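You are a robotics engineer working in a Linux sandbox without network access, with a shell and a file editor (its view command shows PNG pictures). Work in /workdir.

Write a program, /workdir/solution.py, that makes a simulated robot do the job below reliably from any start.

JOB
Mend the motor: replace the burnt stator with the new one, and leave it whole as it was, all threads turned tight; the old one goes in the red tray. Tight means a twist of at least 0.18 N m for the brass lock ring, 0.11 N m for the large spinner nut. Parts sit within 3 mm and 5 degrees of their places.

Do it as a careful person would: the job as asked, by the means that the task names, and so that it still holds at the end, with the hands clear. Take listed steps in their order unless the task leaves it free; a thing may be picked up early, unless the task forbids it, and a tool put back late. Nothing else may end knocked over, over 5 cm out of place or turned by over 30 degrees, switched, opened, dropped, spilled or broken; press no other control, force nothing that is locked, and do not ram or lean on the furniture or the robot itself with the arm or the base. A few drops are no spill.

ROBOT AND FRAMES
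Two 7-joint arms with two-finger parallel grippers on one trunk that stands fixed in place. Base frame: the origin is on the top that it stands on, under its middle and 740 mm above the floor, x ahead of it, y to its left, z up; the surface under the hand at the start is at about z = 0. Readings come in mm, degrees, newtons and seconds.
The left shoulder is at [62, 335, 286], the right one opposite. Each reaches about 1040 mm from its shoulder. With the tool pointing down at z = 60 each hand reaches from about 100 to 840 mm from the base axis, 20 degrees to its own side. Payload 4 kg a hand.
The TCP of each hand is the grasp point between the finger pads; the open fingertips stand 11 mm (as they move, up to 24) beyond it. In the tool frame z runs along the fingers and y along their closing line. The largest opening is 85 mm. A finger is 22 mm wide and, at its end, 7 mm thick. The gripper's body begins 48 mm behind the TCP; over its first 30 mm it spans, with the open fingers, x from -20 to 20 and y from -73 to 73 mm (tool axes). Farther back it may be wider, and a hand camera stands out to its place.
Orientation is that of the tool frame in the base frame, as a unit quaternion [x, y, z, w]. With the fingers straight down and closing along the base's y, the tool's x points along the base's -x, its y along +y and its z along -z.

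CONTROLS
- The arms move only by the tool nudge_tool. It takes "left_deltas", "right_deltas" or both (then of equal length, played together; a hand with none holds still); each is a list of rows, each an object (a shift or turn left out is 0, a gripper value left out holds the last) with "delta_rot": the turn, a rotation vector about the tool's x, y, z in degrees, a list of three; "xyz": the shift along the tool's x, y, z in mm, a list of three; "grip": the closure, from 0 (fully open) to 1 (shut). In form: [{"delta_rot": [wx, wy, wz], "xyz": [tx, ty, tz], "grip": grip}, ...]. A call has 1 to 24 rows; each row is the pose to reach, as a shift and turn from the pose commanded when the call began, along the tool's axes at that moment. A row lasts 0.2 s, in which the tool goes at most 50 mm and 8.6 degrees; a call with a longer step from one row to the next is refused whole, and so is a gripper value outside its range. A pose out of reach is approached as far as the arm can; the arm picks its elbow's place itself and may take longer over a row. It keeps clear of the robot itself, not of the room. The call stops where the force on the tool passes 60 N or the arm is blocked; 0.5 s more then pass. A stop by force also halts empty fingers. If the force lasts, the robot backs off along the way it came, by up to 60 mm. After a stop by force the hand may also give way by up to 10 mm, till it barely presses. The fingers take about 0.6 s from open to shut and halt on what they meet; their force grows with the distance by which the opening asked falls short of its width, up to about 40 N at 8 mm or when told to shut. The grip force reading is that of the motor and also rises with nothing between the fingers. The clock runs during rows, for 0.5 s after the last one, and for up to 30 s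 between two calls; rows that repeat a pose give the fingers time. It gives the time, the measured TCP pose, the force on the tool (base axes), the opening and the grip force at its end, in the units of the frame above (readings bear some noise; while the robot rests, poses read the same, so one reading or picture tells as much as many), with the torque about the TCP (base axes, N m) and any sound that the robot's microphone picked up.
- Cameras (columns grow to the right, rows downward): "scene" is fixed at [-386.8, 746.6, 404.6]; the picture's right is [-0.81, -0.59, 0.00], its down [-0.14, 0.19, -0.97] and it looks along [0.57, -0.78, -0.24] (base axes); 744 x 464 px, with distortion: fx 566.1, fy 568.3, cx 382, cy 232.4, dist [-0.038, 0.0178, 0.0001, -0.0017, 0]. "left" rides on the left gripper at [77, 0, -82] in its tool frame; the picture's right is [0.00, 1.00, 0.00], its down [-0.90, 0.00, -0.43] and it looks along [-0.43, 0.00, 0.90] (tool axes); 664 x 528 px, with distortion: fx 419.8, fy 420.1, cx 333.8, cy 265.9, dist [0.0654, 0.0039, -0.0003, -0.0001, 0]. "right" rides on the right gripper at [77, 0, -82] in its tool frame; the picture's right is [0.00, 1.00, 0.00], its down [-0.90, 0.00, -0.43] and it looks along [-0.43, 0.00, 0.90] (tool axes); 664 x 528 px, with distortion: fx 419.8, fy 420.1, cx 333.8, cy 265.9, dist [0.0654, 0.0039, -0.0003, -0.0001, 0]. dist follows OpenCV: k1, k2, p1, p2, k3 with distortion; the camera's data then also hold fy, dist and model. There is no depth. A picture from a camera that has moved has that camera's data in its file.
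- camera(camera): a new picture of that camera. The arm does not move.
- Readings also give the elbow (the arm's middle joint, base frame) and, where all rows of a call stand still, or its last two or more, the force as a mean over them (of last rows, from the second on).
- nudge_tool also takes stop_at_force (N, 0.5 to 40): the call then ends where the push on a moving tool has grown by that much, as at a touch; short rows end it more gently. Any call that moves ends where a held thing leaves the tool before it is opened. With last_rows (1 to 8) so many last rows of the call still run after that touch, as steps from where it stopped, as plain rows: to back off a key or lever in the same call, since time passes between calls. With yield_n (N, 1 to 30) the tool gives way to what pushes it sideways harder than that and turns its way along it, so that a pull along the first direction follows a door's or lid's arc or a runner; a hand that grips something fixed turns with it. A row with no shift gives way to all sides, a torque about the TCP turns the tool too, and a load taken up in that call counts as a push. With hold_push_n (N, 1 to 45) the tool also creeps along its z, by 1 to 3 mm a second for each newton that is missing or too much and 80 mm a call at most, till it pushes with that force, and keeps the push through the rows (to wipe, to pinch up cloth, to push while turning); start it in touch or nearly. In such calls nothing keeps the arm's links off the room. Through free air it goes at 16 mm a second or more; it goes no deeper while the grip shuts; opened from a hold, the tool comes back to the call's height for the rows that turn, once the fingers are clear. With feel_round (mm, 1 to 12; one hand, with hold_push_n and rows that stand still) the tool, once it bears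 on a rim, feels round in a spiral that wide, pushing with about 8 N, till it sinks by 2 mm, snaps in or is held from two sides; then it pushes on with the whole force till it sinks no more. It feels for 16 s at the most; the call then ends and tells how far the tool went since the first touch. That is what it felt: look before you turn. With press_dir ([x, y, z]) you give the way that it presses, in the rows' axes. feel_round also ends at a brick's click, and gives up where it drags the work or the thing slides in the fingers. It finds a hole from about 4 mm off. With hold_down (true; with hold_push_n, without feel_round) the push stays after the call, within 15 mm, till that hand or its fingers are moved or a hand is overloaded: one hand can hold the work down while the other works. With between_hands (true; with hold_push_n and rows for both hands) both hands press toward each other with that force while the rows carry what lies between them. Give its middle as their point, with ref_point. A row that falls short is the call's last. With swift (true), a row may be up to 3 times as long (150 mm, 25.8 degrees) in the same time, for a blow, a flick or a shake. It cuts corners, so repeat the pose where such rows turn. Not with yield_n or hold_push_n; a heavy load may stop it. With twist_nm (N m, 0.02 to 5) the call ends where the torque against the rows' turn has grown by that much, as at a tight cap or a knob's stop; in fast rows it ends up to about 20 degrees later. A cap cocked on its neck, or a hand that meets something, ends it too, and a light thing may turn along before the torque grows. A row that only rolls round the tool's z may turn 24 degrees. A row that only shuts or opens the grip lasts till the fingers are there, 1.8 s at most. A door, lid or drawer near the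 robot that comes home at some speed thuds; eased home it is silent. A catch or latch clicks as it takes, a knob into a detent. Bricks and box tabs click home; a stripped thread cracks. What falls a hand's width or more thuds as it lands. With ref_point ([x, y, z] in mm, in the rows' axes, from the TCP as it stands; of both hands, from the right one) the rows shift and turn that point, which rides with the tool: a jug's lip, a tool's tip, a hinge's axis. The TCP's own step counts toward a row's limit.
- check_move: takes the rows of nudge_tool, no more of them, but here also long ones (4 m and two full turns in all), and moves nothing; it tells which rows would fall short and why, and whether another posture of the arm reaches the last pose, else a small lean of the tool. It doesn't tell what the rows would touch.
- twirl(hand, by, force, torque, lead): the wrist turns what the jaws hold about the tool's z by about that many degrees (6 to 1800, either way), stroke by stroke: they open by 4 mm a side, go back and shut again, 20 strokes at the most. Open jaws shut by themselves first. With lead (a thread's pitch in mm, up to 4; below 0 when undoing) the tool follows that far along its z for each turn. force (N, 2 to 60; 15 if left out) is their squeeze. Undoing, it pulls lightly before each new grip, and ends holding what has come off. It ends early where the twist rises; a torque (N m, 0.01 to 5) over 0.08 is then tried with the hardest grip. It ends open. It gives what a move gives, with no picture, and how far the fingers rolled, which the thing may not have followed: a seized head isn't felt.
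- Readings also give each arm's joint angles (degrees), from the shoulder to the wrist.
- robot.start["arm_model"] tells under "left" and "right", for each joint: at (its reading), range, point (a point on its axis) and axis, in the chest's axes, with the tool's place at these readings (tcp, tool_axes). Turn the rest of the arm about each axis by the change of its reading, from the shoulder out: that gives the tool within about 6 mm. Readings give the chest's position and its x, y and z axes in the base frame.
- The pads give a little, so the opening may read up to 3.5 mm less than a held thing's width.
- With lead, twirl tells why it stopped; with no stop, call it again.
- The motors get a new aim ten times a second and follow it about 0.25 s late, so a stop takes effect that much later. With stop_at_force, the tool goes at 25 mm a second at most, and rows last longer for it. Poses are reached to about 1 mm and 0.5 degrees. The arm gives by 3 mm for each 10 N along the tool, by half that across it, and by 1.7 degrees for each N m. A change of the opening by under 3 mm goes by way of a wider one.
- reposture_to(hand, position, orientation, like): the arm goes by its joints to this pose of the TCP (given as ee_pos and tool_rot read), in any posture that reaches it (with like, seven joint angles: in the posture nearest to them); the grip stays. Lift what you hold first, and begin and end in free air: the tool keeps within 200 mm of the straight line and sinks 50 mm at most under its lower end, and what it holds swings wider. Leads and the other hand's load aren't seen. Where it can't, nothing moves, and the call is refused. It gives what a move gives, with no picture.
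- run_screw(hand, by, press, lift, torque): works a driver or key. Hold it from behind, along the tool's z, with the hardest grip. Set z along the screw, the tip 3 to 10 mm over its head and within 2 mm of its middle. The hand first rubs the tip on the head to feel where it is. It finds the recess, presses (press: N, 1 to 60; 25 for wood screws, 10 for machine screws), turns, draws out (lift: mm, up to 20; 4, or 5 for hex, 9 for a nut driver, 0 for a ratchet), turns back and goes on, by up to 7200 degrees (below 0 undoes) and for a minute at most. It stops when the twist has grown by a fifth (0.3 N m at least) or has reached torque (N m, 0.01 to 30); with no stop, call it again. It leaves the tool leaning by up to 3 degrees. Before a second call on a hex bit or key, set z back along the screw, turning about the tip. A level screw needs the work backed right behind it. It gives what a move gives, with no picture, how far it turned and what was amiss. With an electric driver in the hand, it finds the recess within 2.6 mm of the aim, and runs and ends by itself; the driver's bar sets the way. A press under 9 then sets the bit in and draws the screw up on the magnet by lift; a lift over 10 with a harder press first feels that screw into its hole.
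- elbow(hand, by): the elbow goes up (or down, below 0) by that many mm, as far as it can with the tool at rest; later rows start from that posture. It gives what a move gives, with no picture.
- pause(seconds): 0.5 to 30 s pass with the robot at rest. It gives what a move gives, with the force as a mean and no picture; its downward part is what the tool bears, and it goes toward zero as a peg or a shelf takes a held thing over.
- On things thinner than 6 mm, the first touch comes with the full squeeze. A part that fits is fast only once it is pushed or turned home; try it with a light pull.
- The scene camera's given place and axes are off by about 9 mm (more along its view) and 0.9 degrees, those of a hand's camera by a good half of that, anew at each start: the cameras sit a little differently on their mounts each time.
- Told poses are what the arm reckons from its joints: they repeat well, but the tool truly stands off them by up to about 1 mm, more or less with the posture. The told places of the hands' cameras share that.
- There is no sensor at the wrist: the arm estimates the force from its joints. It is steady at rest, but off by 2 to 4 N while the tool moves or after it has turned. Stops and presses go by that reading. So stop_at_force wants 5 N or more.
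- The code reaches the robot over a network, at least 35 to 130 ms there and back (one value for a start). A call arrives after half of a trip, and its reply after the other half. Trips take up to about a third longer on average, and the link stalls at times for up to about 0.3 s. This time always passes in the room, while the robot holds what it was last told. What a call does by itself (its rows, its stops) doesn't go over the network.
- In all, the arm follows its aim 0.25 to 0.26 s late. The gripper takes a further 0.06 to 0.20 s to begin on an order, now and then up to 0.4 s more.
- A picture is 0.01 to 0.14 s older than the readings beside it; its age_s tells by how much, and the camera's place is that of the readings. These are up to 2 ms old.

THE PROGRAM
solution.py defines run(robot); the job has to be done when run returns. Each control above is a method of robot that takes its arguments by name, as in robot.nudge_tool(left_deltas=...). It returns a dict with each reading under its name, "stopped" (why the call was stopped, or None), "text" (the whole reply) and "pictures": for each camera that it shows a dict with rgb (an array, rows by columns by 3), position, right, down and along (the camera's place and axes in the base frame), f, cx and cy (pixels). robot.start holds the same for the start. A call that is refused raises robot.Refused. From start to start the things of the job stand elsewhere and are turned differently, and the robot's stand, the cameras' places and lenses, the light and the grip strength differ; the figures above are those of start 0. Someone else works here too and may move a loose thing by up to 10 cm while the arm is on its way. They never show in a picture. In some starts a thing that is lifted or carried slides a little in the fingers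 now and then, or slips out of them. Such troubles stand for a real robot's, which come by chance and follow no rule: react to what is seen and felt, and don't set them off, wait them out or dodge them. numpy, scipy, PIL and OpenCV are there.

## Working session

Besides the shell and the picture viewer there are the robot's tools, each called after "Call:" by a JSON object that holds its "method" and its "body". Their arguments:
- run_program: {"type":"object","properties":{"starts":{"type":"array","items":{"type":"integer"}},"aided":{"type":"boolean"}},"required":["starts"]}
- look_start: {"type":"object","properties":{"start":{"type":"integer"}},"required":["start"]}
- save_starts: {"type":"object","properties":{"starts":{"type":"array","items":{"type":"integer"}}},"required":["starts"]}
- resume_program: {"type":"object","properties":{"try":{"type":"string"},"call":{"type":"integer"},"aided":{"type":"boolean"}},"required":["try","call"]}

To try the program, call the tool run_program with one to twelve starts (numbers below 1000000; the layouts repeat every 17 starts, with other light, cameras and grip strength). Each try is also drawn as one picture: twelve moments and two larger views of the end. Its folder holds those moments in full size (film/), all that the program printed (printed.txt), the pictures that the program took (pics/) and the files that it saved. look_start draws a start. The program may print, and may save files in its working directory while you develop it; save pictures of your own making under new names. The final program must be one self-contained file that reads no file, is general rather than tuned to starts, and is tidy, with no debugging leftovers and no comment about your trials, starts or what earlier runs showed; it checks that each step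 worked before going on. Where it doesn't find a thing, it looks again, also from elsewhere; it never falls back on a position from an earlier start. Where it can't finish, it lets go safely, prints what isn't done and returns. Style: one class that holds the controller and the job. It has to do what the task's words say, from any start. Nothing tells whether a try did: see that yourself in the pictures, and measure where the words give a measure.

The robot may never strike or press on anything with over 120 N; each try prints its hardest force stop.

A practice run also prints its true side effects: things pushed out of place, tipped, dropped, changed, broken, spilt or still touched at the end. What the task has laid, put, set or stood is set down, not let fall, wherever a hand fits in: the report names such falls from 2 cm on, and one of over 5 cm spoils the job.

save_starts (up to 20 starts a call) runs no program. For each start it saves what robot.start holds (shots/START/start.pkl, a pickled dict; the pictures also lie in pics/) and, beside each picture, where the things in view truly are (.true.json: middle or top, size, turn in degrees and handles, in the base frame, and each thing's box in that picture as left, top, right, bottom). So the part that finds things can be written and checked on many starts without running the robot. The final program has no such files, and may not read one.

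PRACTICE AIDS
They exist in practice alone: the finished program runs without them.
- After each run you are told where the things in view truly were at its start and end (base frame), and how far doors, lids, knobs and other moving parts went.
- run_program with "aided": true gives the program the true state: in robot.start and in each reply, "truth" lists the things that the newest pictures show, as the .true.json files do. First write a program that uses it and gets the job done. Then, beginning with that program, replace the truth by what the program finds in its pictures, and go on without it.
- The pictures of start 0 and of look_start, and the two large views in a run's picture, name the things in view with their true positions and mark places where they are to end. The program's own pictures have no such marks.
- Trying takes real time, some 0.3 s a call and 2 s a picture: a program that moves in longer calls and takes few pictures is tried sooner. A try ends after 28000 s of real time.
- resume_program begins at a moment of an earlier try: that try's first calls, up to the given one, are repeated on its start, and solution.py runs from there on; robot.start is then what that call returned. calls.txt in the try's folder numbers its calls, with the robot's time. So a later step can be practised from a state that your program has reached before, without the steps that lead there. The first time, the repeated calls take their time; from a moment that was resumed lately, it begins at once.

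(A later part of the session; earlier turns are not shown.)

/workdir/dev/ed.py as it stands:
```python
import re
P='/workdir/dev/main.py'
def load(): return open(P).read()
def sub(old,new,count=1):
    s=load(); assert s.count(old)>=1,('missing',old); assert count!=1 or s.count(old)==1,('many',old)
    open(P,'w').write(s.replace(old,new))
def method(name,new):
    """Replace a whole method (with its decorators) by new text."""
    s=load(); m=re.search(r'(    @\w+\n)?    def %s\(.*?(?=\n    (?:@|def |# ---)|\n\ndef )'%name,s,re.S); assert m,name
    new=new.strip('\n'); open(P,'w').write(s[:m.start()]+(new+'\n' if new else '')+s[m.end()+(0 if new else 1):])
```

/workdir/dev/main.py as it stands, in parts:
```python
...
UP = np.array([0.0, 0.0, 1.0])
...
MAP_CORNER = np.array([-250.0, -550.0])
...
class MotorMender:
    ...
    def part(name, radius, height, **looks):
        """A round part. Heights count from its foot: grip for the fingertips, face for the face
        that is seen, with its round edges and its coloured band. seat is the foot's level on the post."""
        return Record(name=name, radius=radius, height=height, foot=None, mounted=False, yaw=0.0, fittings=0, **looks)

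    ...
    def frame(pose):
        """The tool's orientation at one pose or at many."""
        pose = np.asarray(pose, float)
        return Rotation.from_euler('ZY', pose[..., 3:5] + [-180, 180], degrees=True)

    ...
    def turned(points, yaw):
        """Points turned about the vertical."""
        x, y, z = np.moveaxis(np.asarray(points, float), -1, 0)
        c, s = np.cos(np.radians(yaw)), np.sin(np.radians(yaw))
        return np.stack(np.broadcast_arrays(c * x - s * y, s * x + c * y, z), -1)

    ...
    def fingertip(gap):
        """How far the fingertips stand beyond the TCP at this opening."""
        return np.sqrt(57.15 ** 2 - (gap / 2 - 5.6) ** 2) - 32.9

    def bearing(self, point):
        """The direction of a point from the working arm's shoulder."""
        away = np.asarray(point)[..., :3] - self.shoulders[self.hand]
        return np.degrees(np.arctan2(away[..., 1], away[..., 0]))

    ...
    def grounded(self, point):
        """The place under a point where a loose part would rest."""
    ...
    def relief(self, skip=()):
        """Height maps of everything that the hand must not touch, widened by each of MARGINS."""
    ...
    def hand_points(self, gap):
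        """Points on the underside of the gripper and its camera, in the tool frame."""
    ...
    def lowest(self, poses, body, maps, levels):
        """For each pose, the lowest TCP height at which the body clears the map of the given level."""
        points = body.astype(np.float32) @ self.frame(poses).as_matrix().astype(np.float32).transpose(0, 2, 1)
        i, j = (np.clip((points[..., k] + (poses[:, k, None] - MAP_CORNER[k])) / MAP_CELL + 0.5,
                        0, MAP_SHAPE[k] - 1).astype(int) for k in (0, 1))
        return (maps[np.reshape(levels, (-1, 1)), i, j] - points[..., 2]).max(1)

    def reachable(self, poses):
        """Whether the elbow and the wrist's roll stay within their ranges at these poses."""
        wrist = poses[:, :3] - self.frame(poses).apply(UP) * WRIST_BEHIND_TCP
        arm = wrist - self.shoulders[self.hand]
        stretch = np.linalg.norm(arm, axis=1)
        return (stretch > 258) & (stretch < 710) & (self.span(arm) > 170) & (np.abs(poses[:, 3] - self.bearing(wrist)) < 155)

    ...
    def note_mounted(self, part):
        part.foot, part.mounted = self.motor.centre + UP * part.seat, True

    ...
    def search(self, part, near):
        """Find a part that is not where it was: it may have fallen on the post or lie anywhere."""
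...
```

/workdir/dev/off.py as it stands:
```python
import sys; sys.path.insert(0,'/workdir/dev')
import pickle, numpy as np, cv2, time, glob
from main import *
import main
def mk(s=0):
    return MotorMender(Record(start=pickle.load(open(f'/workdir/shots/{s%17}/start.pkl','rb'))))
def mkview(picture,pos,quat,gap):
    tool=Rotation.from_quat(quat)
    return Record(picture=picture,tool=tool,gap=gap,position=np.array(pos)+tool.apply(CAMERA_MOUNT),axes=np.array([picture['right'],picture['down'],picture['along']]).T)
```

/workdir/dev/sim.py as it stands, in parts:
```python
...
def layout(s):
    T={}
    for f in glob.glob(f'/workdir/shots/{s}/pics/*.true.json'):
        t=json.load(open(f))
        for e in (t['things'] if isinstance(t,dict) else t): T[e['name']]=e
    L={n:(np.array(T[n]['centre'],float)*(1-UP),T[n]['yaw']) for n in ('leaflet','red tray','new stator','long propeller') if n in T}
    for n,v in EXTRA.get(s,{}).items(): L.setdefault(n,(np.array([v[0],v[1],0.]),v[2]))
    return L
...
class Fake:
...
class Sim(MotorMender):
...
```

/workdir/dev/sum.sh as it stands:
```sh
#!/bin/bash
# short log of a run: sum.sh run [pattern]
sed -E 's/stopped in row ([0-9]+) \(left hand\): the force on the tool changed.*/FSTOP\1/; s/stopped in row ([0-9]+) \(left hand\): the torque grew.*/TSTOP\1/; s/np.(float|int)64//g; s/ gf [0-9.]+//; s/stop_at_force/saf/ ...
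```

Call:
{"method": "run_program", "body": {"starts": [17,19,20,21,22,23,24,25,27,29,30,32], "aided": true}}

```text
start 17: the program ran to its end; ended at 438 s after 235 calls; force stops 0; side effects: none; picture: runs/022_start17/film.png
truly, at the start (base frame, mm): new stator middle [19.0, -188.0, 9.0], turned 93.0 degrees; long propeller middle [160.0, -100.0, 86.0], turned -75.0 degrees; blue washer middle [160.0, -100.0, 93.0], turned -90.0 degrees; rotor bell middle [160.0, -100.0, 71.0], turned -90.0 degrees; large spinner nut middle [160.0, -100.0, 108.0], turned -90.0 degrees; scrap top [395.0, 269.0, 4.0], turned 138.0 degrees; leaflet middle [382.0, -109.0, 133.0], turned -82.0 degrees; orange wire reel middle [530.0, -660.0, 25.0], turned -90.0 degrees; red tray middle [395.0, 269.0, 14.0], turned 138.0 degrees
truly, at the end (base frame, mm): new stator middle [160.0, -100.0, 48.0], turned 25.0 degrees; white spacer collar middle [161.0, -100.0, 60.0], turned -98.0 degrees; long propeller middle [160.0, -100.0, 86.0], turned -77.0 degrees; blue washer middle [160.0, -100.0, 93.0], turned -92.0 degrees; brass lock ring middle [160.0, -100.0, 67.0], turned -20.0 degrees; rotor bell middle [160.0, -100.0, 71.0], turned -92.0 degrees; large spinner nut middle [160.0, -100.0, 108.0], turned -91.0 degrees; burnt stator middle [395.0, 270.0, 13.0], turned 30.0 degrees; scrap top [395.0, 269.0, 4.0], turned 138.0 degrees; leaflet middle [382.0, -109.0, 133.0], turned -82.0 degrees
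The lock ring held 0.45 N m.
The spinner nut held 0.15 N m.
The motor is mended.
calls 235 pics 32 cpu 26

start 19: the program ran to its end; ended at 440 s after 252 calls; force stops 0; side effects: none; picture: runs/022_start19/film.png
truly, at the start (base frame, mm): new stator middle [233.0, -245.0, 9.0], turned 145.0 degrees; long propeller middle [160.0, -100.0, 86.0], turned -75.0 degrees; blue washer middle [160.0, -100.0, 93.0], turned -90.0 degrees; rotor bell middle [160.0, -100.0, 71.0], turned -90.0 degrees; large spinner nut middle [160.0, -100.0, 108.0], turned -90.0 degrees; scrap top [417.0, 235.0, 4.0], turned 175.0 degrees; leaflet middle [431.0, -95.0, 133.0], turned -95.0 degrees; orange wire reel middle [530.0, -660.0, 25.0], turned -90.0 degrees; red tray middle [417.0, 235.0, 14.0], turned 175.0 degrees
truly, at the end (base frame, mm): new stator middle [160.0, -100.0, 48.0], turned 71.0 degrees; white spacer collar middle [161.0, -100.0, 60.0], turned -100.0 degrees; long propeller middle [160.0, -100.0, 86.0], turned -76.0 degrees; blue washer middle [160.0, -100.0, 93.0], turned -91.0 degrees; brass lock ring middle [160.0, -100.0, 67.0], turned -37.0 degrees; rotor bell middle [160.0, -100.0, 71.0], turned -91.0 degrees; large spinner nut middle [160.0, -100.0, 108.0], turned -90.0 degrees; burnt stator middle [417.0, 235.0, 13.0], turned 60.0 degrees; scrap top [417.0, 235.0, 4.0], turned 175.0 degrees; leaflet middle [431.0, -95.0, 133.0], turned -95.0 degrees
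The lock ring held 0.59 N m.
The spinner nut held 0.15 N m.
The motor is mended.
calls 252 pics 35 cpu 28

start 20: the program ran to its end; ended at 432 s after 232 calls; force stops 0; side effects: none; picture: runs/022_start20/film.png
truly, at the start (base frame, mm): new stator middle [148.0, -181.0, 9.0], turned 175.0 degrees; long propeller middle [160.0, 0.0, 86.0], turned -75.0 degrees; blue washer middle [160.0, 0.0, 93.0], turned -90.0 degrees; brass lock ring middle [160.0, 0.0, 67.0], turned -90.0 degrees; rotor bell middle [160.0, 0.0, 71.0], turned -90.0 degrees; large spinner nut middle [160.0, 0.0, 108.0], turned -90.0 degrees; burnt stator middle [160.0, 0.0, 48.0], turned -90.0 degrees; scrap top [353.0, 284.0, 4.0], turned 175.0 degrees; leaflet middle [422.0, -13.0, 133.0], turned -83.0 degrees; red tray middle [353.0, 284.0, 14.0], turned 175.0 degrees
truly, at the end (base frame, mm): new stator middle [160.0, 0.0, 48.0], turned -178.0 degrees; white spacer collar middle [160.0, 0.0, 60.0], turned -78.0 degrees; long propeller middle [160.0, 0.0, 86.0], turned -77.0 degrees; blue washer middle [160.0, 0.0, 93.0], turned -92.0 degrees; brass lock ring middle [160.0, 0.0, 67.0], turned -75.0 degrees; rotor bell middle [160.0, 0.0, 71.0], turned -92.0 degrees; large spinner nut middle [160.0, 0.0, 108.0], turned -91.0 degrees; burnt stator middle [355.0, 283.0, 13.0], turned 60.0 degrees; scrap top [353.0, 284.0, 4.0], turned 175.0 degrees; leaflet middle [422.0, -13.0, 133.0], turned -83.0 degrees; red tray middle [353.0, 284.0, 14.0], turned 175.0 degrees
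The lock ring held 0.36 N m.
The spinner nut held 0.15 N m.
The motor is mended.
calls 232 pics 32 cpu 27

start 21: the program ran to its end; ended at 271 s after 145 calls; force stops 0; side effects: none; picture: runs/022_start21/film.png
truly, at the start (base frame, mm): new stator middle [36.0, -190.0, 9.0], turned -73.0 degrees; long propeller middle [160.0, 0.0, 86.0], turned -75.0 degrees; blue washer middle [160.0, 0.0, 93.0], turned -90.0 degrees; rotor bell middle [160.0, 0.0, 71.0], turned -90.0 degrees; large spinner nut middle [160.0, 0.0, 108.0], turned -90.0 degrees; scrap top [405.0, 252.0, 4.0], turned 139.0 degrees; leaflet middle [443.0, -114.0, 133.0], turned -84.0 degrees; red tray middle [405.0, 252.0, 14.0], turned 139.0 degrees; purple stock bin middle [500.0, 580.0, 35.0], turned -86.0 degrees
truly, at the end (base frame, mm): new stator middle [160.0, 1.0, 48.0], turned -123.0 degrees; white spacer collar middle [160.0, 0.0, 60.0], turned -78.0 degrees; long propeller middle [278.0, -21.0, 49.0], turned -75.0 degrees; blue washer middle [278.0, -21.0, 56.0], turned -90.0 degrees; brass lock ring middle [166.0, -118.0, 5.0], turned -45.0 degrees; rotor bell middle [278.0, -22.0, 34.0], turned -90.0 degrees; large spinner nut middle [278.0, -22.0, 71.0], turned -90.0 degrees; burnt stator middle [404.0, 255.0, 13.0], turned 30.0 degrees; leaflet middle [443.0, -114.0, 133.0], turned -84.0 degrees; red tray middle [405.0, 252.0, 14.0], turned 139.0 degrees
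Stopped: the collar is not seen on its seat. Not done: fit the collar, fit the lock ring, tighten the lock ring, fit the rotor, tighten the spinner nut.
calls 145 pics 24 cpu 23

start 22: the program ran to its end; ended at 321 s after 177 calls; force stops 0; side effects: none; picture: runs/022_start22/film.png
truly, at the start (base frame, mm): new stator middle [214.0, -268.0, 9.0], turned 24.0 degrees; long propeller middle [160.0, -100.0, 86.0], turned -75.0 degrees; blue washer middle [160.0, -100.0, 93.0], turned -90.0 degrees; rotor bell middle [160.0, -100.0, 71.0], turned -90.0 degrees; large spinner nut middle [160.0, -100.0, 108.0], turned -90.0 degrees; scrap top [417.0, 265.0, 4.0], turned 134.0 degrees; leaflet middle [408.0, -210.0, 133.0], turned -98.0 degrees; red tray middle [417.0, 265.0, 14.0], turned 134.0 degrees
truly, at the end (base frame, mm): new stator middle [160.0, -100.0, 48.0], turned 26.0 degrees; white spacer collar middle [75.0, 51.0, 3.0], turned -41.0 degrees; long propeller middle [262.0, -85.0, 49.0], turned -75.0 degrees; blue washer middle [262.0, -85.0, 56.0], turned -90.0 degrees; brass lock ring middle [53.0, -118.0, 5.0], turned -3.0 degrees; rotor bell middle [262.0, -85.0, 34.0], turned -90.0 degrees; large spinner nut middle [262.0, -85.0, 71.0], turned -90.0 degrees; burnt stator middle [416.0, 265.0, 13.0], turned -51.0 degrees; scrap top [417.0, 265.0, 4.0], turned 134.0 degrees
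Stopped: there is no room to grip the collar. Not done: fit the collar, fit the lock ring, tighten the lock ring, fit the rotor, tighten the spinner nut.
calls 177 pics 28 cpu 27

start 23: the program ran to its end; ended at 474 s after 279 calls; force stops 0; side effects: none; picture: runs/022_start23/film.png
truly, at the start (base frame, mm): new stator middle [85.0, -239.0, 9.0], turned -104.0 degrees; long propeller middle [110.0, -50.0, 86.0], turned -75.0 degrees; blue washer middle [110.0, -50.0, 93.0], turned -90.0 degrees; rotor bell middle [110.0, -50.0, 71.0], turned -90.0 degrees; large spinner nut middle [110.0, -50.0, 108.0], turned -90.0 degrees; scrap top [331.0, 305.0, 4.0], turned 139.0 degrees; leaflet middle [403.0, -47.0, 133.0], turned -73.0 degrees; red tray middle [331.0, 305.0, 14.0], turned 139.0 degrees
truly, at the end (base frame, mm): new stator middle [110.0, -50.0, 48.0], turned 131.0 degrees; white spacer collar middle [110.0, -50.0, 60.0], turned -108.0 degrees; long propeller middle [110.0, -50.0, 86.0], turned -76.0 degrees; blue washer middle [110.0, -50.0, 93.0], turned -91.0 degrees; brass lock ring middle [110.0, -50.0, 67.0], turned -120.0 degrees; rotor bell middle [110.0, -50.0, 71.0], turned -91.0 degrees; large spinner nut middle [110.0, -50.0, 108.0], turned -91.0 degrees; burnt stator middle [331.0, 305.0, 13.0], turned -120.0 degrees; scrap top [331.0, 305.0, 4.0], turned 139.0 degrees; leaflet middle [403.0, -47.0, 133.0], turned -73.0 degrees
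The lock ring held 0.38 N m.
The spinner nut held 0.15 N m.
The motor is mended.
calls 279 pics 32 cpu 27

start 24: the program ran to its end; ended at 442 s after 238 calls; force stops 0; side effects: none; picture: runs/022_start24/film.png
truly, at the start (base frame, mm): new stator middle [21.0, -212.0, 9.0], turned 48.0 degrees; long propeller middle [160.0, 0.0, 86.0], turned -75.0 degrees; blue washer middle [160.0, 0.0, 93.0], turned -90.0 degrees; rotor bell middle [160.0, 0.0, 71.0], turned -90.0 degrees; large spinner nut middle [160.0, 0.0, 108.0], turned -90.0 degrees; scrap top [438.0, 409.0, 4.0], turned -162.0 degrees; leaflet middle [370.0, 14.0, 133.0], turned -96.0 degrees; red tray middle [438.0, 409.0, 14.0], turned -162.0 degrees
truly, at the end (base frame, mm): new stator middle [160.0, 0.0, 48.0], turned -171.0 degrees; white spacer collar middle [160.0, 0.0, 60.0], turned -86.0 degrees; long propeller middle [160.0, 0.0, 86.0], turned -76.0 degrees; blue washer middle [160.0, 0.0, 93.0], turned -91.0 degrees; brass lock ring middle [160.0, 0.0, 67.0], turned -67.0 degrees; rotor bell middle [160.0, 0.0, 71.0], turned -91.0 degrees; large spinner nut middle [160.0, 0.0, 108.0], turned -91.0 degrees; burnt stator middle [437.0, 410.0, 13.0], turned -90.0 degrees; leaflet middle [370.0, 14.0, 133.0], turned -96.0 degrees
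The lock ring held 0.43 N m.
The spinner nut held 0.15 N m.
The motor is mended.
calls 238 pics 32 cpu 27

start 25: the program ran to its end; ended at 417 s after 232 calls; force stops 0; side effects: none; picture: runs/022_start25/film.png
truly, at the start (base frame, mm): new stator middle [119.0, -231.0, 9.0], turned -96.0 degrees; long propeller middle [160.0, 0.0, 86.0], turned -75.0 degrees; blue washer middle [160.0, 0.0, 93.0], turned -90.0 degrees; brass lock ring middle [160.0, 0.0, 67.0], turned -90.0 degrees; rotor bell middle [160.0, 0.0, 71.0], turned -90.0 degrees; large spinner nut middle [160.0, 0.0, 108.0], turned -90.0 degrees; burnt stator middle [160.0, 0.0, 48.0], turned -90.0 degrees; scrap top [358.0, 402.0, 4.0], turned 176.0 degrees; leaflet middle [397.0, -30.0, 133.0], turned -93.0 degrees; red tray middle [358.0, 402.0, 14.0], turned 176.0 degrees
truly, at the end (base frame, mm): new stator middle [160.0, 0.0, 48.0], turned 175.0 degrees; white spacer collar middle [160.0, 0.0, 60.0], turned -83.0 degrees; long propeller middle [160.0, 0.0, 86.0], turned -77.0 degrees; blue washer middle [160.0, 0.0, 93.0], turned -92.0 degrees; brass lock ring middle [160.0, 0.0, 67.0], turned -60.0 degrees; rotor bell middle [160.0, 0.0, 71.0], turned -92.0 degrees; large spinner nut middle [160.0, 0.0, 108.0], turned -91.0 degrees; burnt stator middle [358.0, 402.0, 13.0], turned -90.0 degrees; scrap top [358.0, 403.0, 4.0], turned 176.0 degrees; leaflet middle [397.0, -30.0, 133.0], turned -93.0 degrees
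The lock ring held 0.39 N m.
The spinner nut held 0.15 N m.
The motor is mended.
calls 232 pics 32 cpu 27

start 27: the program ran to its end; ended at 467 s after 254 calls; force stops 0; side effects: none; picture: runs/022_start27/film.png
truly, at the start (base frame, mm): new stator middle [156.0, -244.0, 9.0], turned 179.0 degrees; long propeller middle [160.0, -100.0, 86.0], turned -75.0 degrees; blue washer middle [160.0, -100.0, 93.0], turned -90.0 degrees; rotor bell middle [160.0, -100.0, 71.0], turned -90.0 degrees; large spinner nut middle [160.0, -100.0, 108.0], turned -90.0 degrees; scrap top [441.0, 161.0, 4.0], turned 178.0 degrees; leaflet middle [365.0, -228.0, 133.0], turned -95.0 degrees; red tray middle [441.0, 161.0, 14.0], turned 178.0 degrees; orange wire reel middle [530.0, -660.0, 25.0], turned -90.0 degrees
truly, at the end (base frame, mm): new stator middle [160.0, -100.0, 48.0], turned 157.0 degrees; white spacer collar middle [160.0, -100.0, 60.0], turned -125.0 degrees; long propeller middle [159.0, -100.0, 86.0], turned -76.0 degrees; blue washer middle [160.0, -100.0, 93.0], turned -91.0 degrees; brass lock ring middle [160.0, -100.0, 67.0], turned 42.0 degrees; rotor bell middle [160.0, -100.0, 71.0], turned -91.0 degrees; large spinner nut middle [160.0, -100.0, 108.0], turned -90.0 degrees; leaflet middle [365.0, -228.0, 133.0], turned -95.0 degrees
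The lock ring held 0.36 N m.
The spinner nut held 0.15 N m.
The motor is mended.
calls 254 pics 35 cpu 29

start 29: the program ran to its end; ended at 474 s after 256 calls; force stops 0; side effects: none; picture: runs/022_start29/film.png
truly, at the start (base frame, mm): long propeller middle [160.0, 0.0, 86.0], turned -75.0 degrees; blue washer middle [160.0, 0.0, 93.0], turned -90.0 degrees; rotor bell middle [160.0, 0.0, 71.0], turned -90.0 degrees; large spinner nut middle [160.0, 0.0, 108.0], turned -90.0 degrees; scrap top [425.0, 373.0, 4.0], turned -171.0 degrees; leaflet middle [449.0, 23.0, 133.0], turned -83.0 degrees; red tray middle [425.0, 373.0, 14.0], turned -171.0 degrees; purple stock bin middle [500.0, 580.0, 35.0], turned -86.0 degrees
truly, at the end (base frame, mm): new stator middle [160.0, 0.0, 48.0], turned 93.0 degrees; long propeller middle [160.0, 0.0, 86.0], turned -76.0 degrees; blue washer middle [160.0, 0.0, 93.0], turned -91.0 degrees; brass lock ring middle [160.0, 0.0, 67.0], turned -98.0 degrees; rotor bell middle [160.0, 0.0, 71.0], turned -91.0 degrees; large spinner nut middle [160.0, 0.0, 108.0], turned -91.0 degrees; leaflet middle [449.0, 23.0, 133.0], turned -83.0 degrees
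The lock ring held 0.35 N m.
The spinner nut held 0.15 N m.
The motor is mended.
calls 256 pics 37 cpu 29

start 30: the program ran to its end; ended at 206 s after 98 calls; force stops 0; side effects: none; picture: runs/022_start30/film.png
truly, at the start (base frame, mm): new stator middle [28.0, -232.0, 9.0], turned -111.0 degrees; long propeller middle [60.0, -100.0, 86.0], turned -75.0 degrees; rotor bell middle [60.0, -100.0, 71.0], turned -90.0 degrees; large spinner nut middle [60.0, -100.0, 108.0], turned -90.0 degrees; scrap top [294.0, 279.0, 4.0], turned 143.0 degrees; leaflet middle [263.0, -121.0, 133.0], turned -94.0 degrees
truly, at the end (base frame, mm): new stator middle [28.0, -232.0, 9.0], turned -111.0 degrees; white spacer collar middle [60.0, -100.0, 60.0], turned -90.0 degrees; long propeller middle [118.0, 74.0, 49.0], turned -87.0 degrees; brass lock ring middle [102.0, -215.0, 5.0], turned 101.0 degrees; rotor bell middle [118.0, 74.0, 34.0], turned -102.0 degrees; large spinner nut middle [118.0, 74.0, 71.0], turned -102.0 degrees; burnt stator middle [60.0, -100.0, 48.0], turned -90.0 degrees; scrap top [294.0, 279.0, 4.0], turned 143.0 degrees; leaflet middle [263.0, -121.0, 133.0], turned -94.0 degrees
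Stopped: there is no room to set the collar down. Not done: take the collar off, put the burnt stator in the tray, fit the new stator, fit the collar, fit the lock ring, tighten the lock ring, fit the rotor, tighten the spinner nut.
calls 98 pics 12 cpu 19

start 32: the program ran to its end; ended at 441 s after 246 calls; force stops 0; side effects: none; picture: runs/022_start32/film.png
truly, at the start (base frame, mm): long propeller middle [160.0, -100.0, 86.0], turned -75.0 degrees; blue washer middle [160.0, -100.0, 93.0], turned -90.0 degrees; rotor bell middle [160.0, -100.0, 71.0], turned -90.0 degrees; large spinner nut middle [160.0, -100.0, 108.0], turned -90.0 degrees; scrap top [362.0, 287.0, 4.0], turned 138.0 degrees; leaflet middle [410.0, -64.0, 133.0], turned -83.0 degrees
truly, at the end (base frame, mm): new stator middle [160.0, -100.0, 48.0], turned 109.0 degrees; white spacer collar middle [160.0, -100.0, 60.0], turned -75.0 degrees; long propeller middle [160.0, -100.0, 86.0], turned -76.0 degrees; blue washer middle [160.0, -100.0, 93.0], turned -89.0 degrees; brass lock ring middle [160.0, -100.0, 67.0], turned -35.0 degrees; rotor bell middle [160.0, -100.0, 71.0], turned -90.0 degrees; large spinner nut middle [160.0, -100.0, 108.0], turned -90.0 degrees; leaflet middle [410.0, -64.0, 133.0], turned -83.0 degrees
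The lock ring held 0.36 N m.
The spinner nut held 0.15 N m.
The motor is mended.
calls 246 pics 35 cpu 28
```

```bash
cd /workdir; cat > dev/odd.py <<'E'
import sys,re,glob,os
for d in sorted(sum([glob.glob(f'/workdir/runs/{p}*') for p in sys.argv[1:]],[])):
    out=[]; step=''; L=open(d+'/log.txt').read().split('\n'); el=0; tw=[]; fmax=0
    for k,l in enumerate(L):
        if l.startswith(('> transfer','> tighten')): step=l[2:].replace('transfer ','').removesuffix(' f').strip()
        if l.startswith('< twist_held'): tw.append('%.2f'%float(l.split()[-1]))
        if re.match(r'\d+ elbow',l): el+=1
        m=re.search(r' F \[([^]]*)\]',l)
        if m:
            f=sum(float(x)**2 for x in m[1].split(','))**.5
            if f>18: out.append(f'[{step}] call {l.split()[0]} F {f:.0f}')
        if re.match(r'< (pick|put|thread|tray_st)\w* False|< slid True|> search',l): out.append(f'[{step}] '+l.strip())
        if re.search('thud|crack|out of reach|blocked|left the|leaves|slip',l): out.append(f'[{step}] call {l.split()[0]} '+re.sub(r'.* q \[[^]]*\]','',l)[:110])
        m=re.search(r'SPOT (.*) pic (\d+) exp \[(.*)\] reach (\d+) d (None|\[.*?\]) true (.*)',l)
        if m and int(m[4])in(14,3) and (m[5]=='None' or max(abs(float(x)) for x in m[5][1:-1].split())>3): out.append(f'{m[1]} pic {m[2]} exp [{" ".join(m[3].split())}] d {m[5]} true {m[6][:42]}')
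    print(os.path.basename(d),'elbow',el,'twists',' '.join(tw)); 
    for o in out[:14]: print('     ',o)
E
python3 dev/odd.py 021_start1/ 022
```

```text
Traceback (most recent call last):
  File "/workdir/dev/odd.py", line 3, in <module>
    out=[]; step=''; L=open(d+'/log.txt').read().split('\n'); el=0; tw=[]; fmax=0
                       ~~~~^^^^^^^^^^^^^^
NotADirectoryError: [Errno 20] Not a directory: '/workdir/runs/021_start1/calls.txt/log.txt'
```

```bash
cd /workdir; python3 dev/odd.py 021_start1 022 | grep -v "^ *\[collar\] < \(slid\|put_on\)"
```

```text
021_start1 elbow 1 twists 0.13 0.29
      [new stator] call 114  left hand out of reach, approached as far as the arm can: row 1
      [collar] < pick_loose False
      collar pic 21 exp [166.3 -231. 0.] d None true ([105.0, -203.0, 3.0], 0.0, 'tilt', 0, 'ya
      [collar] > search collar
021_start11 elbow 1 twists 0.38
      [collar] call 111  left hand out of reach, approached as far as the arm can: row 1
021_start13 elbow 0 twists 
      [burnt stator] < tray_stands False
      [burnt stator] > search_tray
021_start14 elbow 1 twists 0.08 0.29
      [] call 17  left hand out of reach, approached as far as the arm can: row 7 (row 7: the arm would meet the other arm; sho
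      [collar] call 95  left hand out of reach, approached as far as the arm can: row 1
021_start16 elbow 2 twists 0.01 0.03 0.37
      [collar] call 111  left hand out of reach, approached as far as the arm can: row 1
      [new stator] call 150  left hand out of reach, approached as far as the arm can: row 1
022_start17 elbow 0 twists 0.10 0.45
022_start19 elbow 1 twists 0.24 0.59
      [collar] call 86  left hand out of reach, approached as far as the arm can: row 1
      [lock ring] < pick_loose False
      lock ring pic 25 exp [53.5 -118.9 -0.] d None true ([40.0, -60.0, 5.0], 0.0, 'tilt', 0, 'yaw'
      [lock ring] > search lock ring
022_start20 elbow 1 twists 0.21 0.36
      [collar] call 129  left hand out of reach, approached as far as the arm can: row 1
022_start21 elbow 1 twists 
      [collar] call 131  left hand out of reach, approached as far as the arm can: row 1
      collar pic 23 exp [160.2 0.1 57.] d None true ([160.0, 0.0, 60.0], 57.0, 'tilt', 0, 'yaw
022_start22 elbow 1 twists 
      [] call 18  left hand out of reach, approached as far as the arm can: row 1
      [burnt stator] call 105  stopped in row 15 (left hand): the held thing left the tool; the commanded pose is now the measured one
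      [burnt stator] < put_in_tray False
      [burnt stator] > search burnt stator
      [collar] < pick_loose False
      collar pic 24 exp [165.3 25.8 0.] d None true ([77.0, 62.0, 3.0], 0.0, 'tilt', 0, 'yaw',
      [collar] > search collar
      [collar] < pick_loose False
      collar pic 27 exp [77.3 61.7 0.] d [ -3.  -11.1] true ([75.0, 51.0, 3.0], 0.0, 'tilt', 0, 'yaw',
022_start23 elbow 2 twists 0.02 0.38
      [collar] call 108  left hand out of reach, approached as far as the arm can: row 1
      [tighten_nut] call 274  left hand out of reach, approached as far as the arm can: row 1
022_start24 elbow 1 twists 0.12 0.43
      [new stator] call 113  left hand out of reach, approached as far as the arm can: row 1
022_start25 elbow 1 twists 0.39
      [collar] call 134  left hand out of reach, approached as far as the arm can: row 1
022_start27 elbow 0 twists 0.08 0.25 0.36
      [lock ring] < pick_loose False
      lock ring pic 25 exp [53.4 -134.9 0.] d None true ([20.0, -181.0, 5.0], 0.0, 'tilt', 0, 'yaw
      [lock ring] > search lock ring
022_start29 elbow 1 twists 0.20 0.35
      [lock ring] call 80  left hand out of reach, approached as far as the arm can: row 1
      [burnt stator] call 103  stopped in row 17 (left hand): the held thing left the tool; the commanded pose is now the measured one
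      [burnt stator] < pick_mounted False
      [burnt stator] > search burnt stator
      [burnt stator] call 116  stopped in row 15 (left hand): the held thing left the tool; the commanded pose is now the measured one
      [burnt stator] < put_in_tray False
      [burnt stator] > search burnt stator
022_start30 elbow 1 twists 
      [] call 18  left hand out of reach, approached as far as the arm can: row 1
022_start32 elbow 1 twists 0.36
      [collar] call 86  left hand out of reach, approached as far as the arm can: row 1
      [rotor] < pick_loose False
      [rotor] > search rotor
```

```bash
cd /workdir; sed -i "s/if re.search('thud|crack|out of reach|blocked|left the|leaves|slip',l):/if re.search('thud|crack|out of reach|blocked|left the|leaves|slip',l) and ' elbow ' not in l[:12]:/" dev/odd.py; cat > dev/seg.sh <<'E'
#!/bin/bash
# seg.sh run from to
/workdir/dev/sum.sh $1 | awk -v a=$2 -v b=$3 '$1+0>=a{f=1} $1+0>b{exit} f' | grep -v '^> best' | sed -E 's/ Tz [-0-9.]+//; s/ t [0-9.]+//; s/nudge l //; s/ q \[[^]]*\]//' | cut -c1-${4:-170}
E
chmod +x dev/seg.sh; dev/seg.sh 022_start22 102 111; echo; dev/seg.sh 022_start29 101 121; echo; dev/sum.sh 022_start32 | grep -n "pick_loose False"
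```

```text
102 camera pic 13
   SPOT burnt stator pic 13 exp [ 160.  -100.3   39. ] reach 8 d [ 0.4 -0.4] true ([160.0, -100.0, 48.0], 39.0, 'tilt', 1, 'yaw', -90.0)
103 17 {'saf': 25} [160.1, -100.5, 102.7] az -77.1 F [-0.8, -0.6, -1.7] gap 38.9
< pick_mounted True
> put_in_tray
< best_pose [ 416.2  266.    27.8 -106.9   -0.1]
104 8  [222.5, -10.4, 87.6] az -84.0 F [-1.0, -1.1, -2.0] gap 38.9
105 15  [353.8, 176.5, 67.3] az -99.7 F [-1.3, -1.1, -0.3] gap 0.0 stopped in row 15 (left hand): the held thing left the tool; the commanded pose is now the measured one
< put_in_tray False
> search burnt stator 
106 5  [353.2, 176.5, 150.4] az -99.7 F [-1.1, -0.6, 0.0] gap 0.0
107 1  [353.2, 176.5, 150.2] az -99.7 F [-1.3, -0.4, 0.0] gap 85.1
< best_pose [353.8 176.5 200.  -27.6   0. ]
108 12  [354.0, 176.3, 200.7] az -27.5 F [-0.5, -0.8, -1.5] gap 85.1
109 camera pic 14
   SPOT burnt stator pic 14 exp [422.2 140.9   0. ] reach 252 d [-106.3  -18.2] true ([316.0, 123.0, 9.0], 0.0, 'tilt', 0, 'yaw', -111.0)
   SPOT burnt stator pic 14 exp [315.9 122.7   0. ] reach 10 d [-0.5 -0.1] true ([316.0, 123.0, 9.0], 0.0, 'tilt', 0, 'yaw', -111.0)
> pick_loose burnt stator
< best_pose [315.4 122.7  24.4 -39.1   0. ]
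110 1  [353.9, 176.3, 200.4] az -27.5 F [-0.5, -0.9, -1.2] gap 54.4
111 6  [315.3, 122.8, 109.3] az -39.2 F [-1.0, -1.6, -2.3] gap 54.4

101 1  [159.4, 0.6, 63.4] az -73.2 F [2.0, -1.1, -0.3] gap 38.7
102 camera pic 13
   SPOT burnt stator pic 13 exp [159.5   0.5  39. ] reach 8 d [-0.  -0.6] true ([160.0, 0.0, 48.0], 39.0, 'tilt', 1, 'yaw', -90.0)
103 17 {'saf': 25} [159.5, 0.3, 103.5] az -73.2 F [-0.7, 0.2, -2.8] gap 0.0 stopped in row 17 (left hand): the held thing left the tool; the commanded pose is now the mea
104 2 {'saf': 25} [159.5, 0.4, 103.4] az -73.2 F [-0.1, -0.2, 0.3] gap 0.0
< pick_mounted False
> search burnt stator 
105 3  [159.2, 0.4, 150.3] az -73.2 F [0.7, -0.2, 2.2] gap 0.0
106 1  [159.1, 0.4, 150.1] az -73.2 F [0.7, -0.2, 2.0] gap 85.1
< best_pose [159.5   0.5 200.  -73.2   0. ]
107 3  [159.2, -0.3, 200.6] az -73.2 F [-2.1, 0.9, 0.8] gap 85.1
108 camera pic 14
   SPOT burnt stator pic 14 exp [159.5   0.5  39. ] reach 3 d [-0.8  0.5] true ([160.0, 0.0, 48.0], 39.0, 'tilt', 0, 'yaw', -89.0)
> pick_mounted burnt stator
< best_pose [159.5   0.5  63.4 -73.2   0. ]
109 1  [159.1, -0.2, 200.3] az -73.2 F [-1.9, 0.1, 1.8] gap 54.4
110 5  [159.8, 1.0, 108.0] az -73.2 F [-1.0, 0.1, 3.8] gap 54.4
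111 3  [159.2, 0.6, 84.0] az -73.2 F [0.2, 0.5, 2.5] gap 54.4
112 10 {'saf': 12} [159.3, 0.1, 63.1] az -73.2 F [-1.3, 0.8, 0.9] gap 54.4
113 1  [159.5, 0.1, 63.2] az -73.2 F [-1.9, 0.4, 0.4] gap 38.7
114 camera pic 15
   SPOT burnt stator pic 15 exp [159.5   0.5  39. ] reach 8 d [-0.2 -1.1] true ([160.0, 0.0, 48.0], 39.0, 'tilt', 0, 'yaw', -88.0)
115 17 {'saf': 25} [159.4, 0.5, 102.9] az -73.2 F [1.3, -1.5, -1.7] gap 38.7
< pick_mounted True
> put_in_tray
< best_pose [423.4 373.   28.2 -73.2   0. ]
116 15  [273.8, 184.5, 68.1] az -85.1 F [1.8, -0.5, -1.6] gap 0.0 stopped in row 15 (left hand): the held thing left the tool; the commanded pose is now the measured one
< put_in_tray False
> search burnt stator 
117 5  [273.8, 184.9, 150.3] az -85.1 F [0.4, -0.9, -0.5] gap 0.0
118 1  [273.9, 184.8, 150.2] az -85.1 F [0.6, -0.6, -0.3] gap 84.8
< best_pose [273.8 184.5 200.  -34.2   0. ]
119 9  [273.4, 185.4, 199.9] az -34.4 F [3.4, 0.1, -1.5] gap 84.8
120 camera pic 16
   SPOT burnt stator pic 16 exp [336.7 142.3   0. ] reach 252 d [-83.6   8.3] true ([254.0, 150.0, 9.0], 0.0, 'tilt', 0, 'yaw', -99.0)
   SPOT burnt stator pic 16 exp [253.  150.6   0. ] reach 10 d [-0.6  0.1] true ([254.0, 150.0, 9.0], 0.0, 'tilt', 0, 'yaw', -99.0)
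> pick_loose burnt stator
< best_pose [252.4 150.7  24.4 -43.    0. ]
121 1  [273.3, 185.4, 199.6] az -34.0 F [3.9, -0.2, -1.4] gap 54.1

350:< pick_loose False
```

```bash
cd /workdir; dev/sum.sh 022_start22 | tail -52 | grep -v '^> best' | sed -E 's/ Tz [-0-9.]+//; s/ t [0-9.]+//; s/nudge l //' | cut -c1-200; dev/sum.sh 022_start32 | sed -n '343,352p' | sed -E 's/ Tz [-0-9.]+//; s/ t [0-9.]+//; s/nudge l //' | cut -c1-200
```

```text
   SPOT new stator pic 22 exp [ 160.  -100.3   39. ] reach 3 d [-0.3  0. ] true ([160.0, -100.0, 48.0], 39.0, 'tilt', 0, 'yaw', 26.0)
< put_on_post True
> transfer collar f
> pick_loose collar
< best_pose [165.2  25.7  24.8 -70.9   0. ]
153 1  [159.4, -99.5, 145.8] az -77.1 F [-0.4, 2.5, -2.2] gap 39.2 q [64, 30, -19, 101, 12, 51, -10]
154 6  [165.1, 26.4, 109.8] az -71.2 F [-0.2, 2.9, 1.4] gap 39.2 q [57, 22, -17, 126, 11, 34, -11]
155 camera pic 23
   SPOT collar pic 23 exp [165.2  25.7   0. ] reach 14 d [0.2 0.1] true ([166.0, 26.0, 3.0], 0.0, 'tilt', 0, 'yaw', -61.0)
156 6  [165.0, 26.5, 34.5] az -70.8 F [0.1, 3.4, 0.9] gap 39.2 q [63, 33, -10, 130, 18, 19, -17]
157 6 {'saf': 12} [165.1, 25.8, 24.7] az -70.8 F [-1.1, 0.6, -0.3] gap 39.2 q [64, 34, -9, 130, 18, 17, -18]
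158 1  [165.1, 25.8, 24.7] az -70.8 F [-1.1, 0.5, -0.6] gap 0.0 q [64, 34, -9, 130, 18, 17, -18]
159 1  [165.1, 25.9, 24.6] az -70.8 F [-0.9, 0.6, -0.5] gap 38.9 q [64, 34, -9, 130, 18, 17, -18]
160 12  [165.1, 25.9, 109.6] az -70.8 F [2.1, -0.5, -0.9] gap 38.9 q [57, 22, -18, 125, 11, 34, -12]
< pick_loose False
> pick_loose collar
< best_pose [165.3  25.8  24.8 -70.9   0. ]
161 2  [165.1, 26.0, 109.4] az -70.8 F [1.9, -0.5, -1.0] gap 38.9 q [57, 22, -18, 125, 11, 34, -12]
162 camera pic 24
   SPOT collar pic 24 exp [165.3  25.8   0. ] reach 14 d None true ([77.0, 62.0, 3.0], 0.0, 'tilt', 0, 'yaw', -58.0)
> search collar 
163 3  [165.2, 25.9, 150.4] az -70.8 F [-1.1, -0.7, -1.3] gap 38.9 q [55, 16, -20, 122, 8, 43, -9]
164 1  [165.2, 25.9, 150.3] az -70.8 F [-0.9, -0.7, -1.5] gap 85.1 q [55, 16, -20, 122, 8, 43, -9]
< best_pose [165.3  25.8 200.  -70.9   0. ]
165 3  [164.4, 25.8, 200.0] az -70.8 F [0.7, -1.2, -0.6] gap 85.1 q [53, 11, -21, 117, 5, 53, -6]
166 camera pic 25
   SPOT collar pic 25 exp [189.7 -46.7   0. ] reach 252 d [-112.6  108.3] true ([77.0, 62.0, 3.0], 0.0, 'tilt', 0, 'yaw', -58.0)
   SPOT collar pic 25 exp [77.1 61.6  0. ] reach 10 d [-0. -0.] true ([77.0, 62.0, 3.0], 0.0, 'tilt', 0, 'yaw', -58.0)
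< best_pose [ 88.7  64.4  27.1  13.6 -30. ]
167 1  [164.5, 25.8, 199.7] az -70.8 F [0.7, -1.4, -0.5] gap 38.9 q [53, 11, -21, 117, 5, 53, -6]
168 14  [89.6, 65.1, 111.8] az 13.6 F [-2.5, -1.8, -2.0] gap 38.9 q [40, 25, -15, 133, -35, 40, -38]
169 camera pic 26
   SPOT collar pic 26 exp [77.1 61.6  0. ] reach 14 d [0.2 0.1] true ([77.0, 62.0, 3.0], 0.0, 'tilt', 0, 'yaw', -58.0)
170 6  [88.9, 64.8, 37.1] az 13.5 F [0.2, -1.8, -2.1] gap 38.9 q [38, 40, -19, 136, -41, 23, -27]
171 6 {'saf': 12} [88.8, 64.8, 27.5] az 13.5 F [0.5, -0.2, 0.2] gap 38.9 q [37, 42, -20, 136, -42, 21, -25]
172 1  [90.7, 65.6, 31.3] az 13.5 F [0.3, -3.3, 1.6] gap 0.0 q [37, 41, -20, 136, -42, 22, -25]
173 1  [89.9, 65.6, 29.4] az 13.5 F [-1.4, 0.7, 1.0] gap 38.9 q [37, 42, -20, 136, -42, 22, -25]
174 12  [88.8, 64.8, 111.9] az 13.5 F [2.2, 0.0, 1.8] gap 38.9 q [40, 25, -15, 133, -35, 40, -38]
< pick_loose False
> pick_loose collar
< best_pose [ 85.2  63.7  27.2  13.7 -20. ]
175 3  [84.6, 64.1, 112.4] az 13.5 F [0.1, 1.3, 0.1] gap 38.9 q [52, 19, -12, 135, -29, 34, -52]
176 camera pic 27
   SPOT collar pic 27 exp [77.3 61.7  0. ] reach 14 d [ -3.  -11.1] true ([75.0, 51.0, 3.0], 0.0, 'tilt', 0, 'yaw', -41.0)
> withdraw
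177 7  [84.2, 63.6, 259.8] az 13.6 F [0.3, 0.1, 0.9] gap 38.9 q [52, 0, -10, 120, -21, 67, -66]
212 10 {'saf': 12} [262.3, -117.6, 45.6] az -75.5 F [-0.4, -1.7, -0.1] gap 63.2 q [87, 47, 35, 97, -34, 47, 38]
213 1  [262.2, -117.8, 45.7] az -75.5 F [-1.1, -1.7, 0.5] gap 48.4 q [87, 47, 35, 97, -34, 47, 38]
214 camera pic 29
   SPOT rotor pic 29 exp [ 262.2 -118.1   -0. ] reach 8 d [ 0.2 -0.1] true ([262.0, -118.0, 34.0], 0.0, 'tilt', 0, 'yaw', -90.0)
215 4  [262.1, -117.8, 67.5] az -75.5 F [-0.8, -1.7, -0.8] gap 22.4 q [88, 45, 36, 96, -32, 50, 37]
216 18 {'saf': 7} [261.5, -117.7, 66.2] az -75.5 F [0.2, 1.0, 0.4] gap 22.0 q [88, 45, 36, 97, -33, 50, 38] FSTOP4
217 1  [262.1, -118.0, 66.3] az -75.5 F [0.1, 1.0, -0.6] gap 63.6 q [88, 45, 36, 97, -33, 50, 38]
< pick_loose False
> search rotor 
218 5  [262.3, -117.6, 150.5] az -75.5 F [0.1, 0.2, -0.8] gap 63.6 q [91, 38, 40, 92, -27, 60, 33]
```

```bash
cd /workdir; python3 - <<'E'
import sys; sys.path.insert(0,'/workdir/dev')
from ed import *
method('grasp_poses','''
    def grasp_poses(self, part, headings, tilts=(0,)):
        """The poses that put the pads round a part; leaning pads take it near their lower corner."""
        poses = np.array([(*part.foot, heading, tilt) for heading, tilt in product(headings, tilts)], float)
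        aims = np.outer(np.clip(-0.4 * poses[:, 4], -8, 8), [1, 0, 0]) + UP * self.fingertip(2 * part.radius)
        poses[:, :3] -= self.frame(poses).apply(aims)
        poses[:, 2] += part.grip + (11 - np.abs(aims[:, 0])) * np.abs(np.sin(np.radians(poses[:, 4])))
        return poses
''')
E
cat > dev/cover.py <<'E'
from sim import *
def job(s):
    f=Fake(pickle.load(open(f'/workdir/shots/{s}/start.pkl','rb'))); m=Sim(f); f.m=m; L=m.L=layout(s)
    m.motor=Record(centre=L['long propeller'][0],yaw=0); m.tray=Record(centre=L['red tray'][0],yaw=L['red tray'][1])
    m.leaflet=Record(centre=L['leaflet'][0]+m.turned([-96.5,0,0],L['leaflet'][1]+90),yaw=L['leaflet'][1]+90)
    m.note_mounted(m.fresh); maps=m.relief(); p=m.collar; p.foot=np.zeros(3)
    sets=[('left',(0,),14),('left',(-10,-20,-30,10,20),14),('left',(0,-10,-20,-30,-40,-50,10,20,30,40),8),('right',(0,-10,-20,-30,-40,10,20,30),8)]
    base=[m.grasp_poses(p,np.arange(-150,151,10),t) for _,t,_ in sets]; bodies=[m.hand_points(25+g) for _,_,g in sets]
    X=np.arange(-100,451,10); Y=np.arange(-400,451,10); im=np.zeros((len(X),len(Y),3),np.uint8)
    for i,x in enumerate(X):
        for j,y in enumerate(Y):
            foot=m.grounded(np.array([x,y,0.])); c=((foot[:2]-MAP_CORNER)/2).astype(int)
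            if maps[3][c[0],c[1]]>foot[2]+.1 and not (maps[3][c[0],c[1]]>100 and abs(y)<40 and x<100 and np.hypot(x,y)>62): im[i,j]=90; continue
            im[i,j]=(0,0,255)
            for k,(h,_,_) in enumerate(sets):
                m.hand=h; b=m.bearing(foot); P=base[k].copy(); P[:,:3]=m.turned(P[:,:3],b)+foot; P[:,3]+=b
                P=P[m.reachable(P)]
                if len(P) and (m.lowest(P,bodies[k],maps,0)<=P[:,2]).any(): im[i,j]=[(0,120,0),(0,200,0),(0,230,230),(255,120,0)][k]; break
    return cv2.resize(im[::-1,::-1],None,fx=5,fy=5,interpolation=cv2.INTER_NEAREST)
if __name__=='__main__':
    m=mk(0); m.collar.foot=np.zeros(3)
    for t in (-30,0,30):
        P=m.grasp_poses(m.collar,[0],[t])[0]; np.set_printoptions(precision=1); print(P,m.frame(P).apply([[11,0,23.8],[-11,0,23.8]])+P[:3])
    from multiprocessing import Pool
    with Pool(2) as P: ims=P.map(job,[0,3,6,13,14,16])
    cv2.imwrite('/workdir/pics/a.png',np.vstack([np.hstack(ims[:3]),np.hstack(ims[3:])]))
E
cd dev; time python3 cover.py
```

```text
[  5.    0.   27.1   0.  -30. ] [[  2.6   0.    1. ]
 [-16.4  -0.   12. ]]
[ 0.   0.  24.8  0.   0. ] [[ 11.   0.   1.]
 [-11.  -0.   1.]]
[-5.  -0.  27.1  0.  30. ] [[16.4  0.  12. ]
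 [-2.6 -0.   1. ]]
real	0m12.285s
user	0m22.374s
sys	0m0.425s
```

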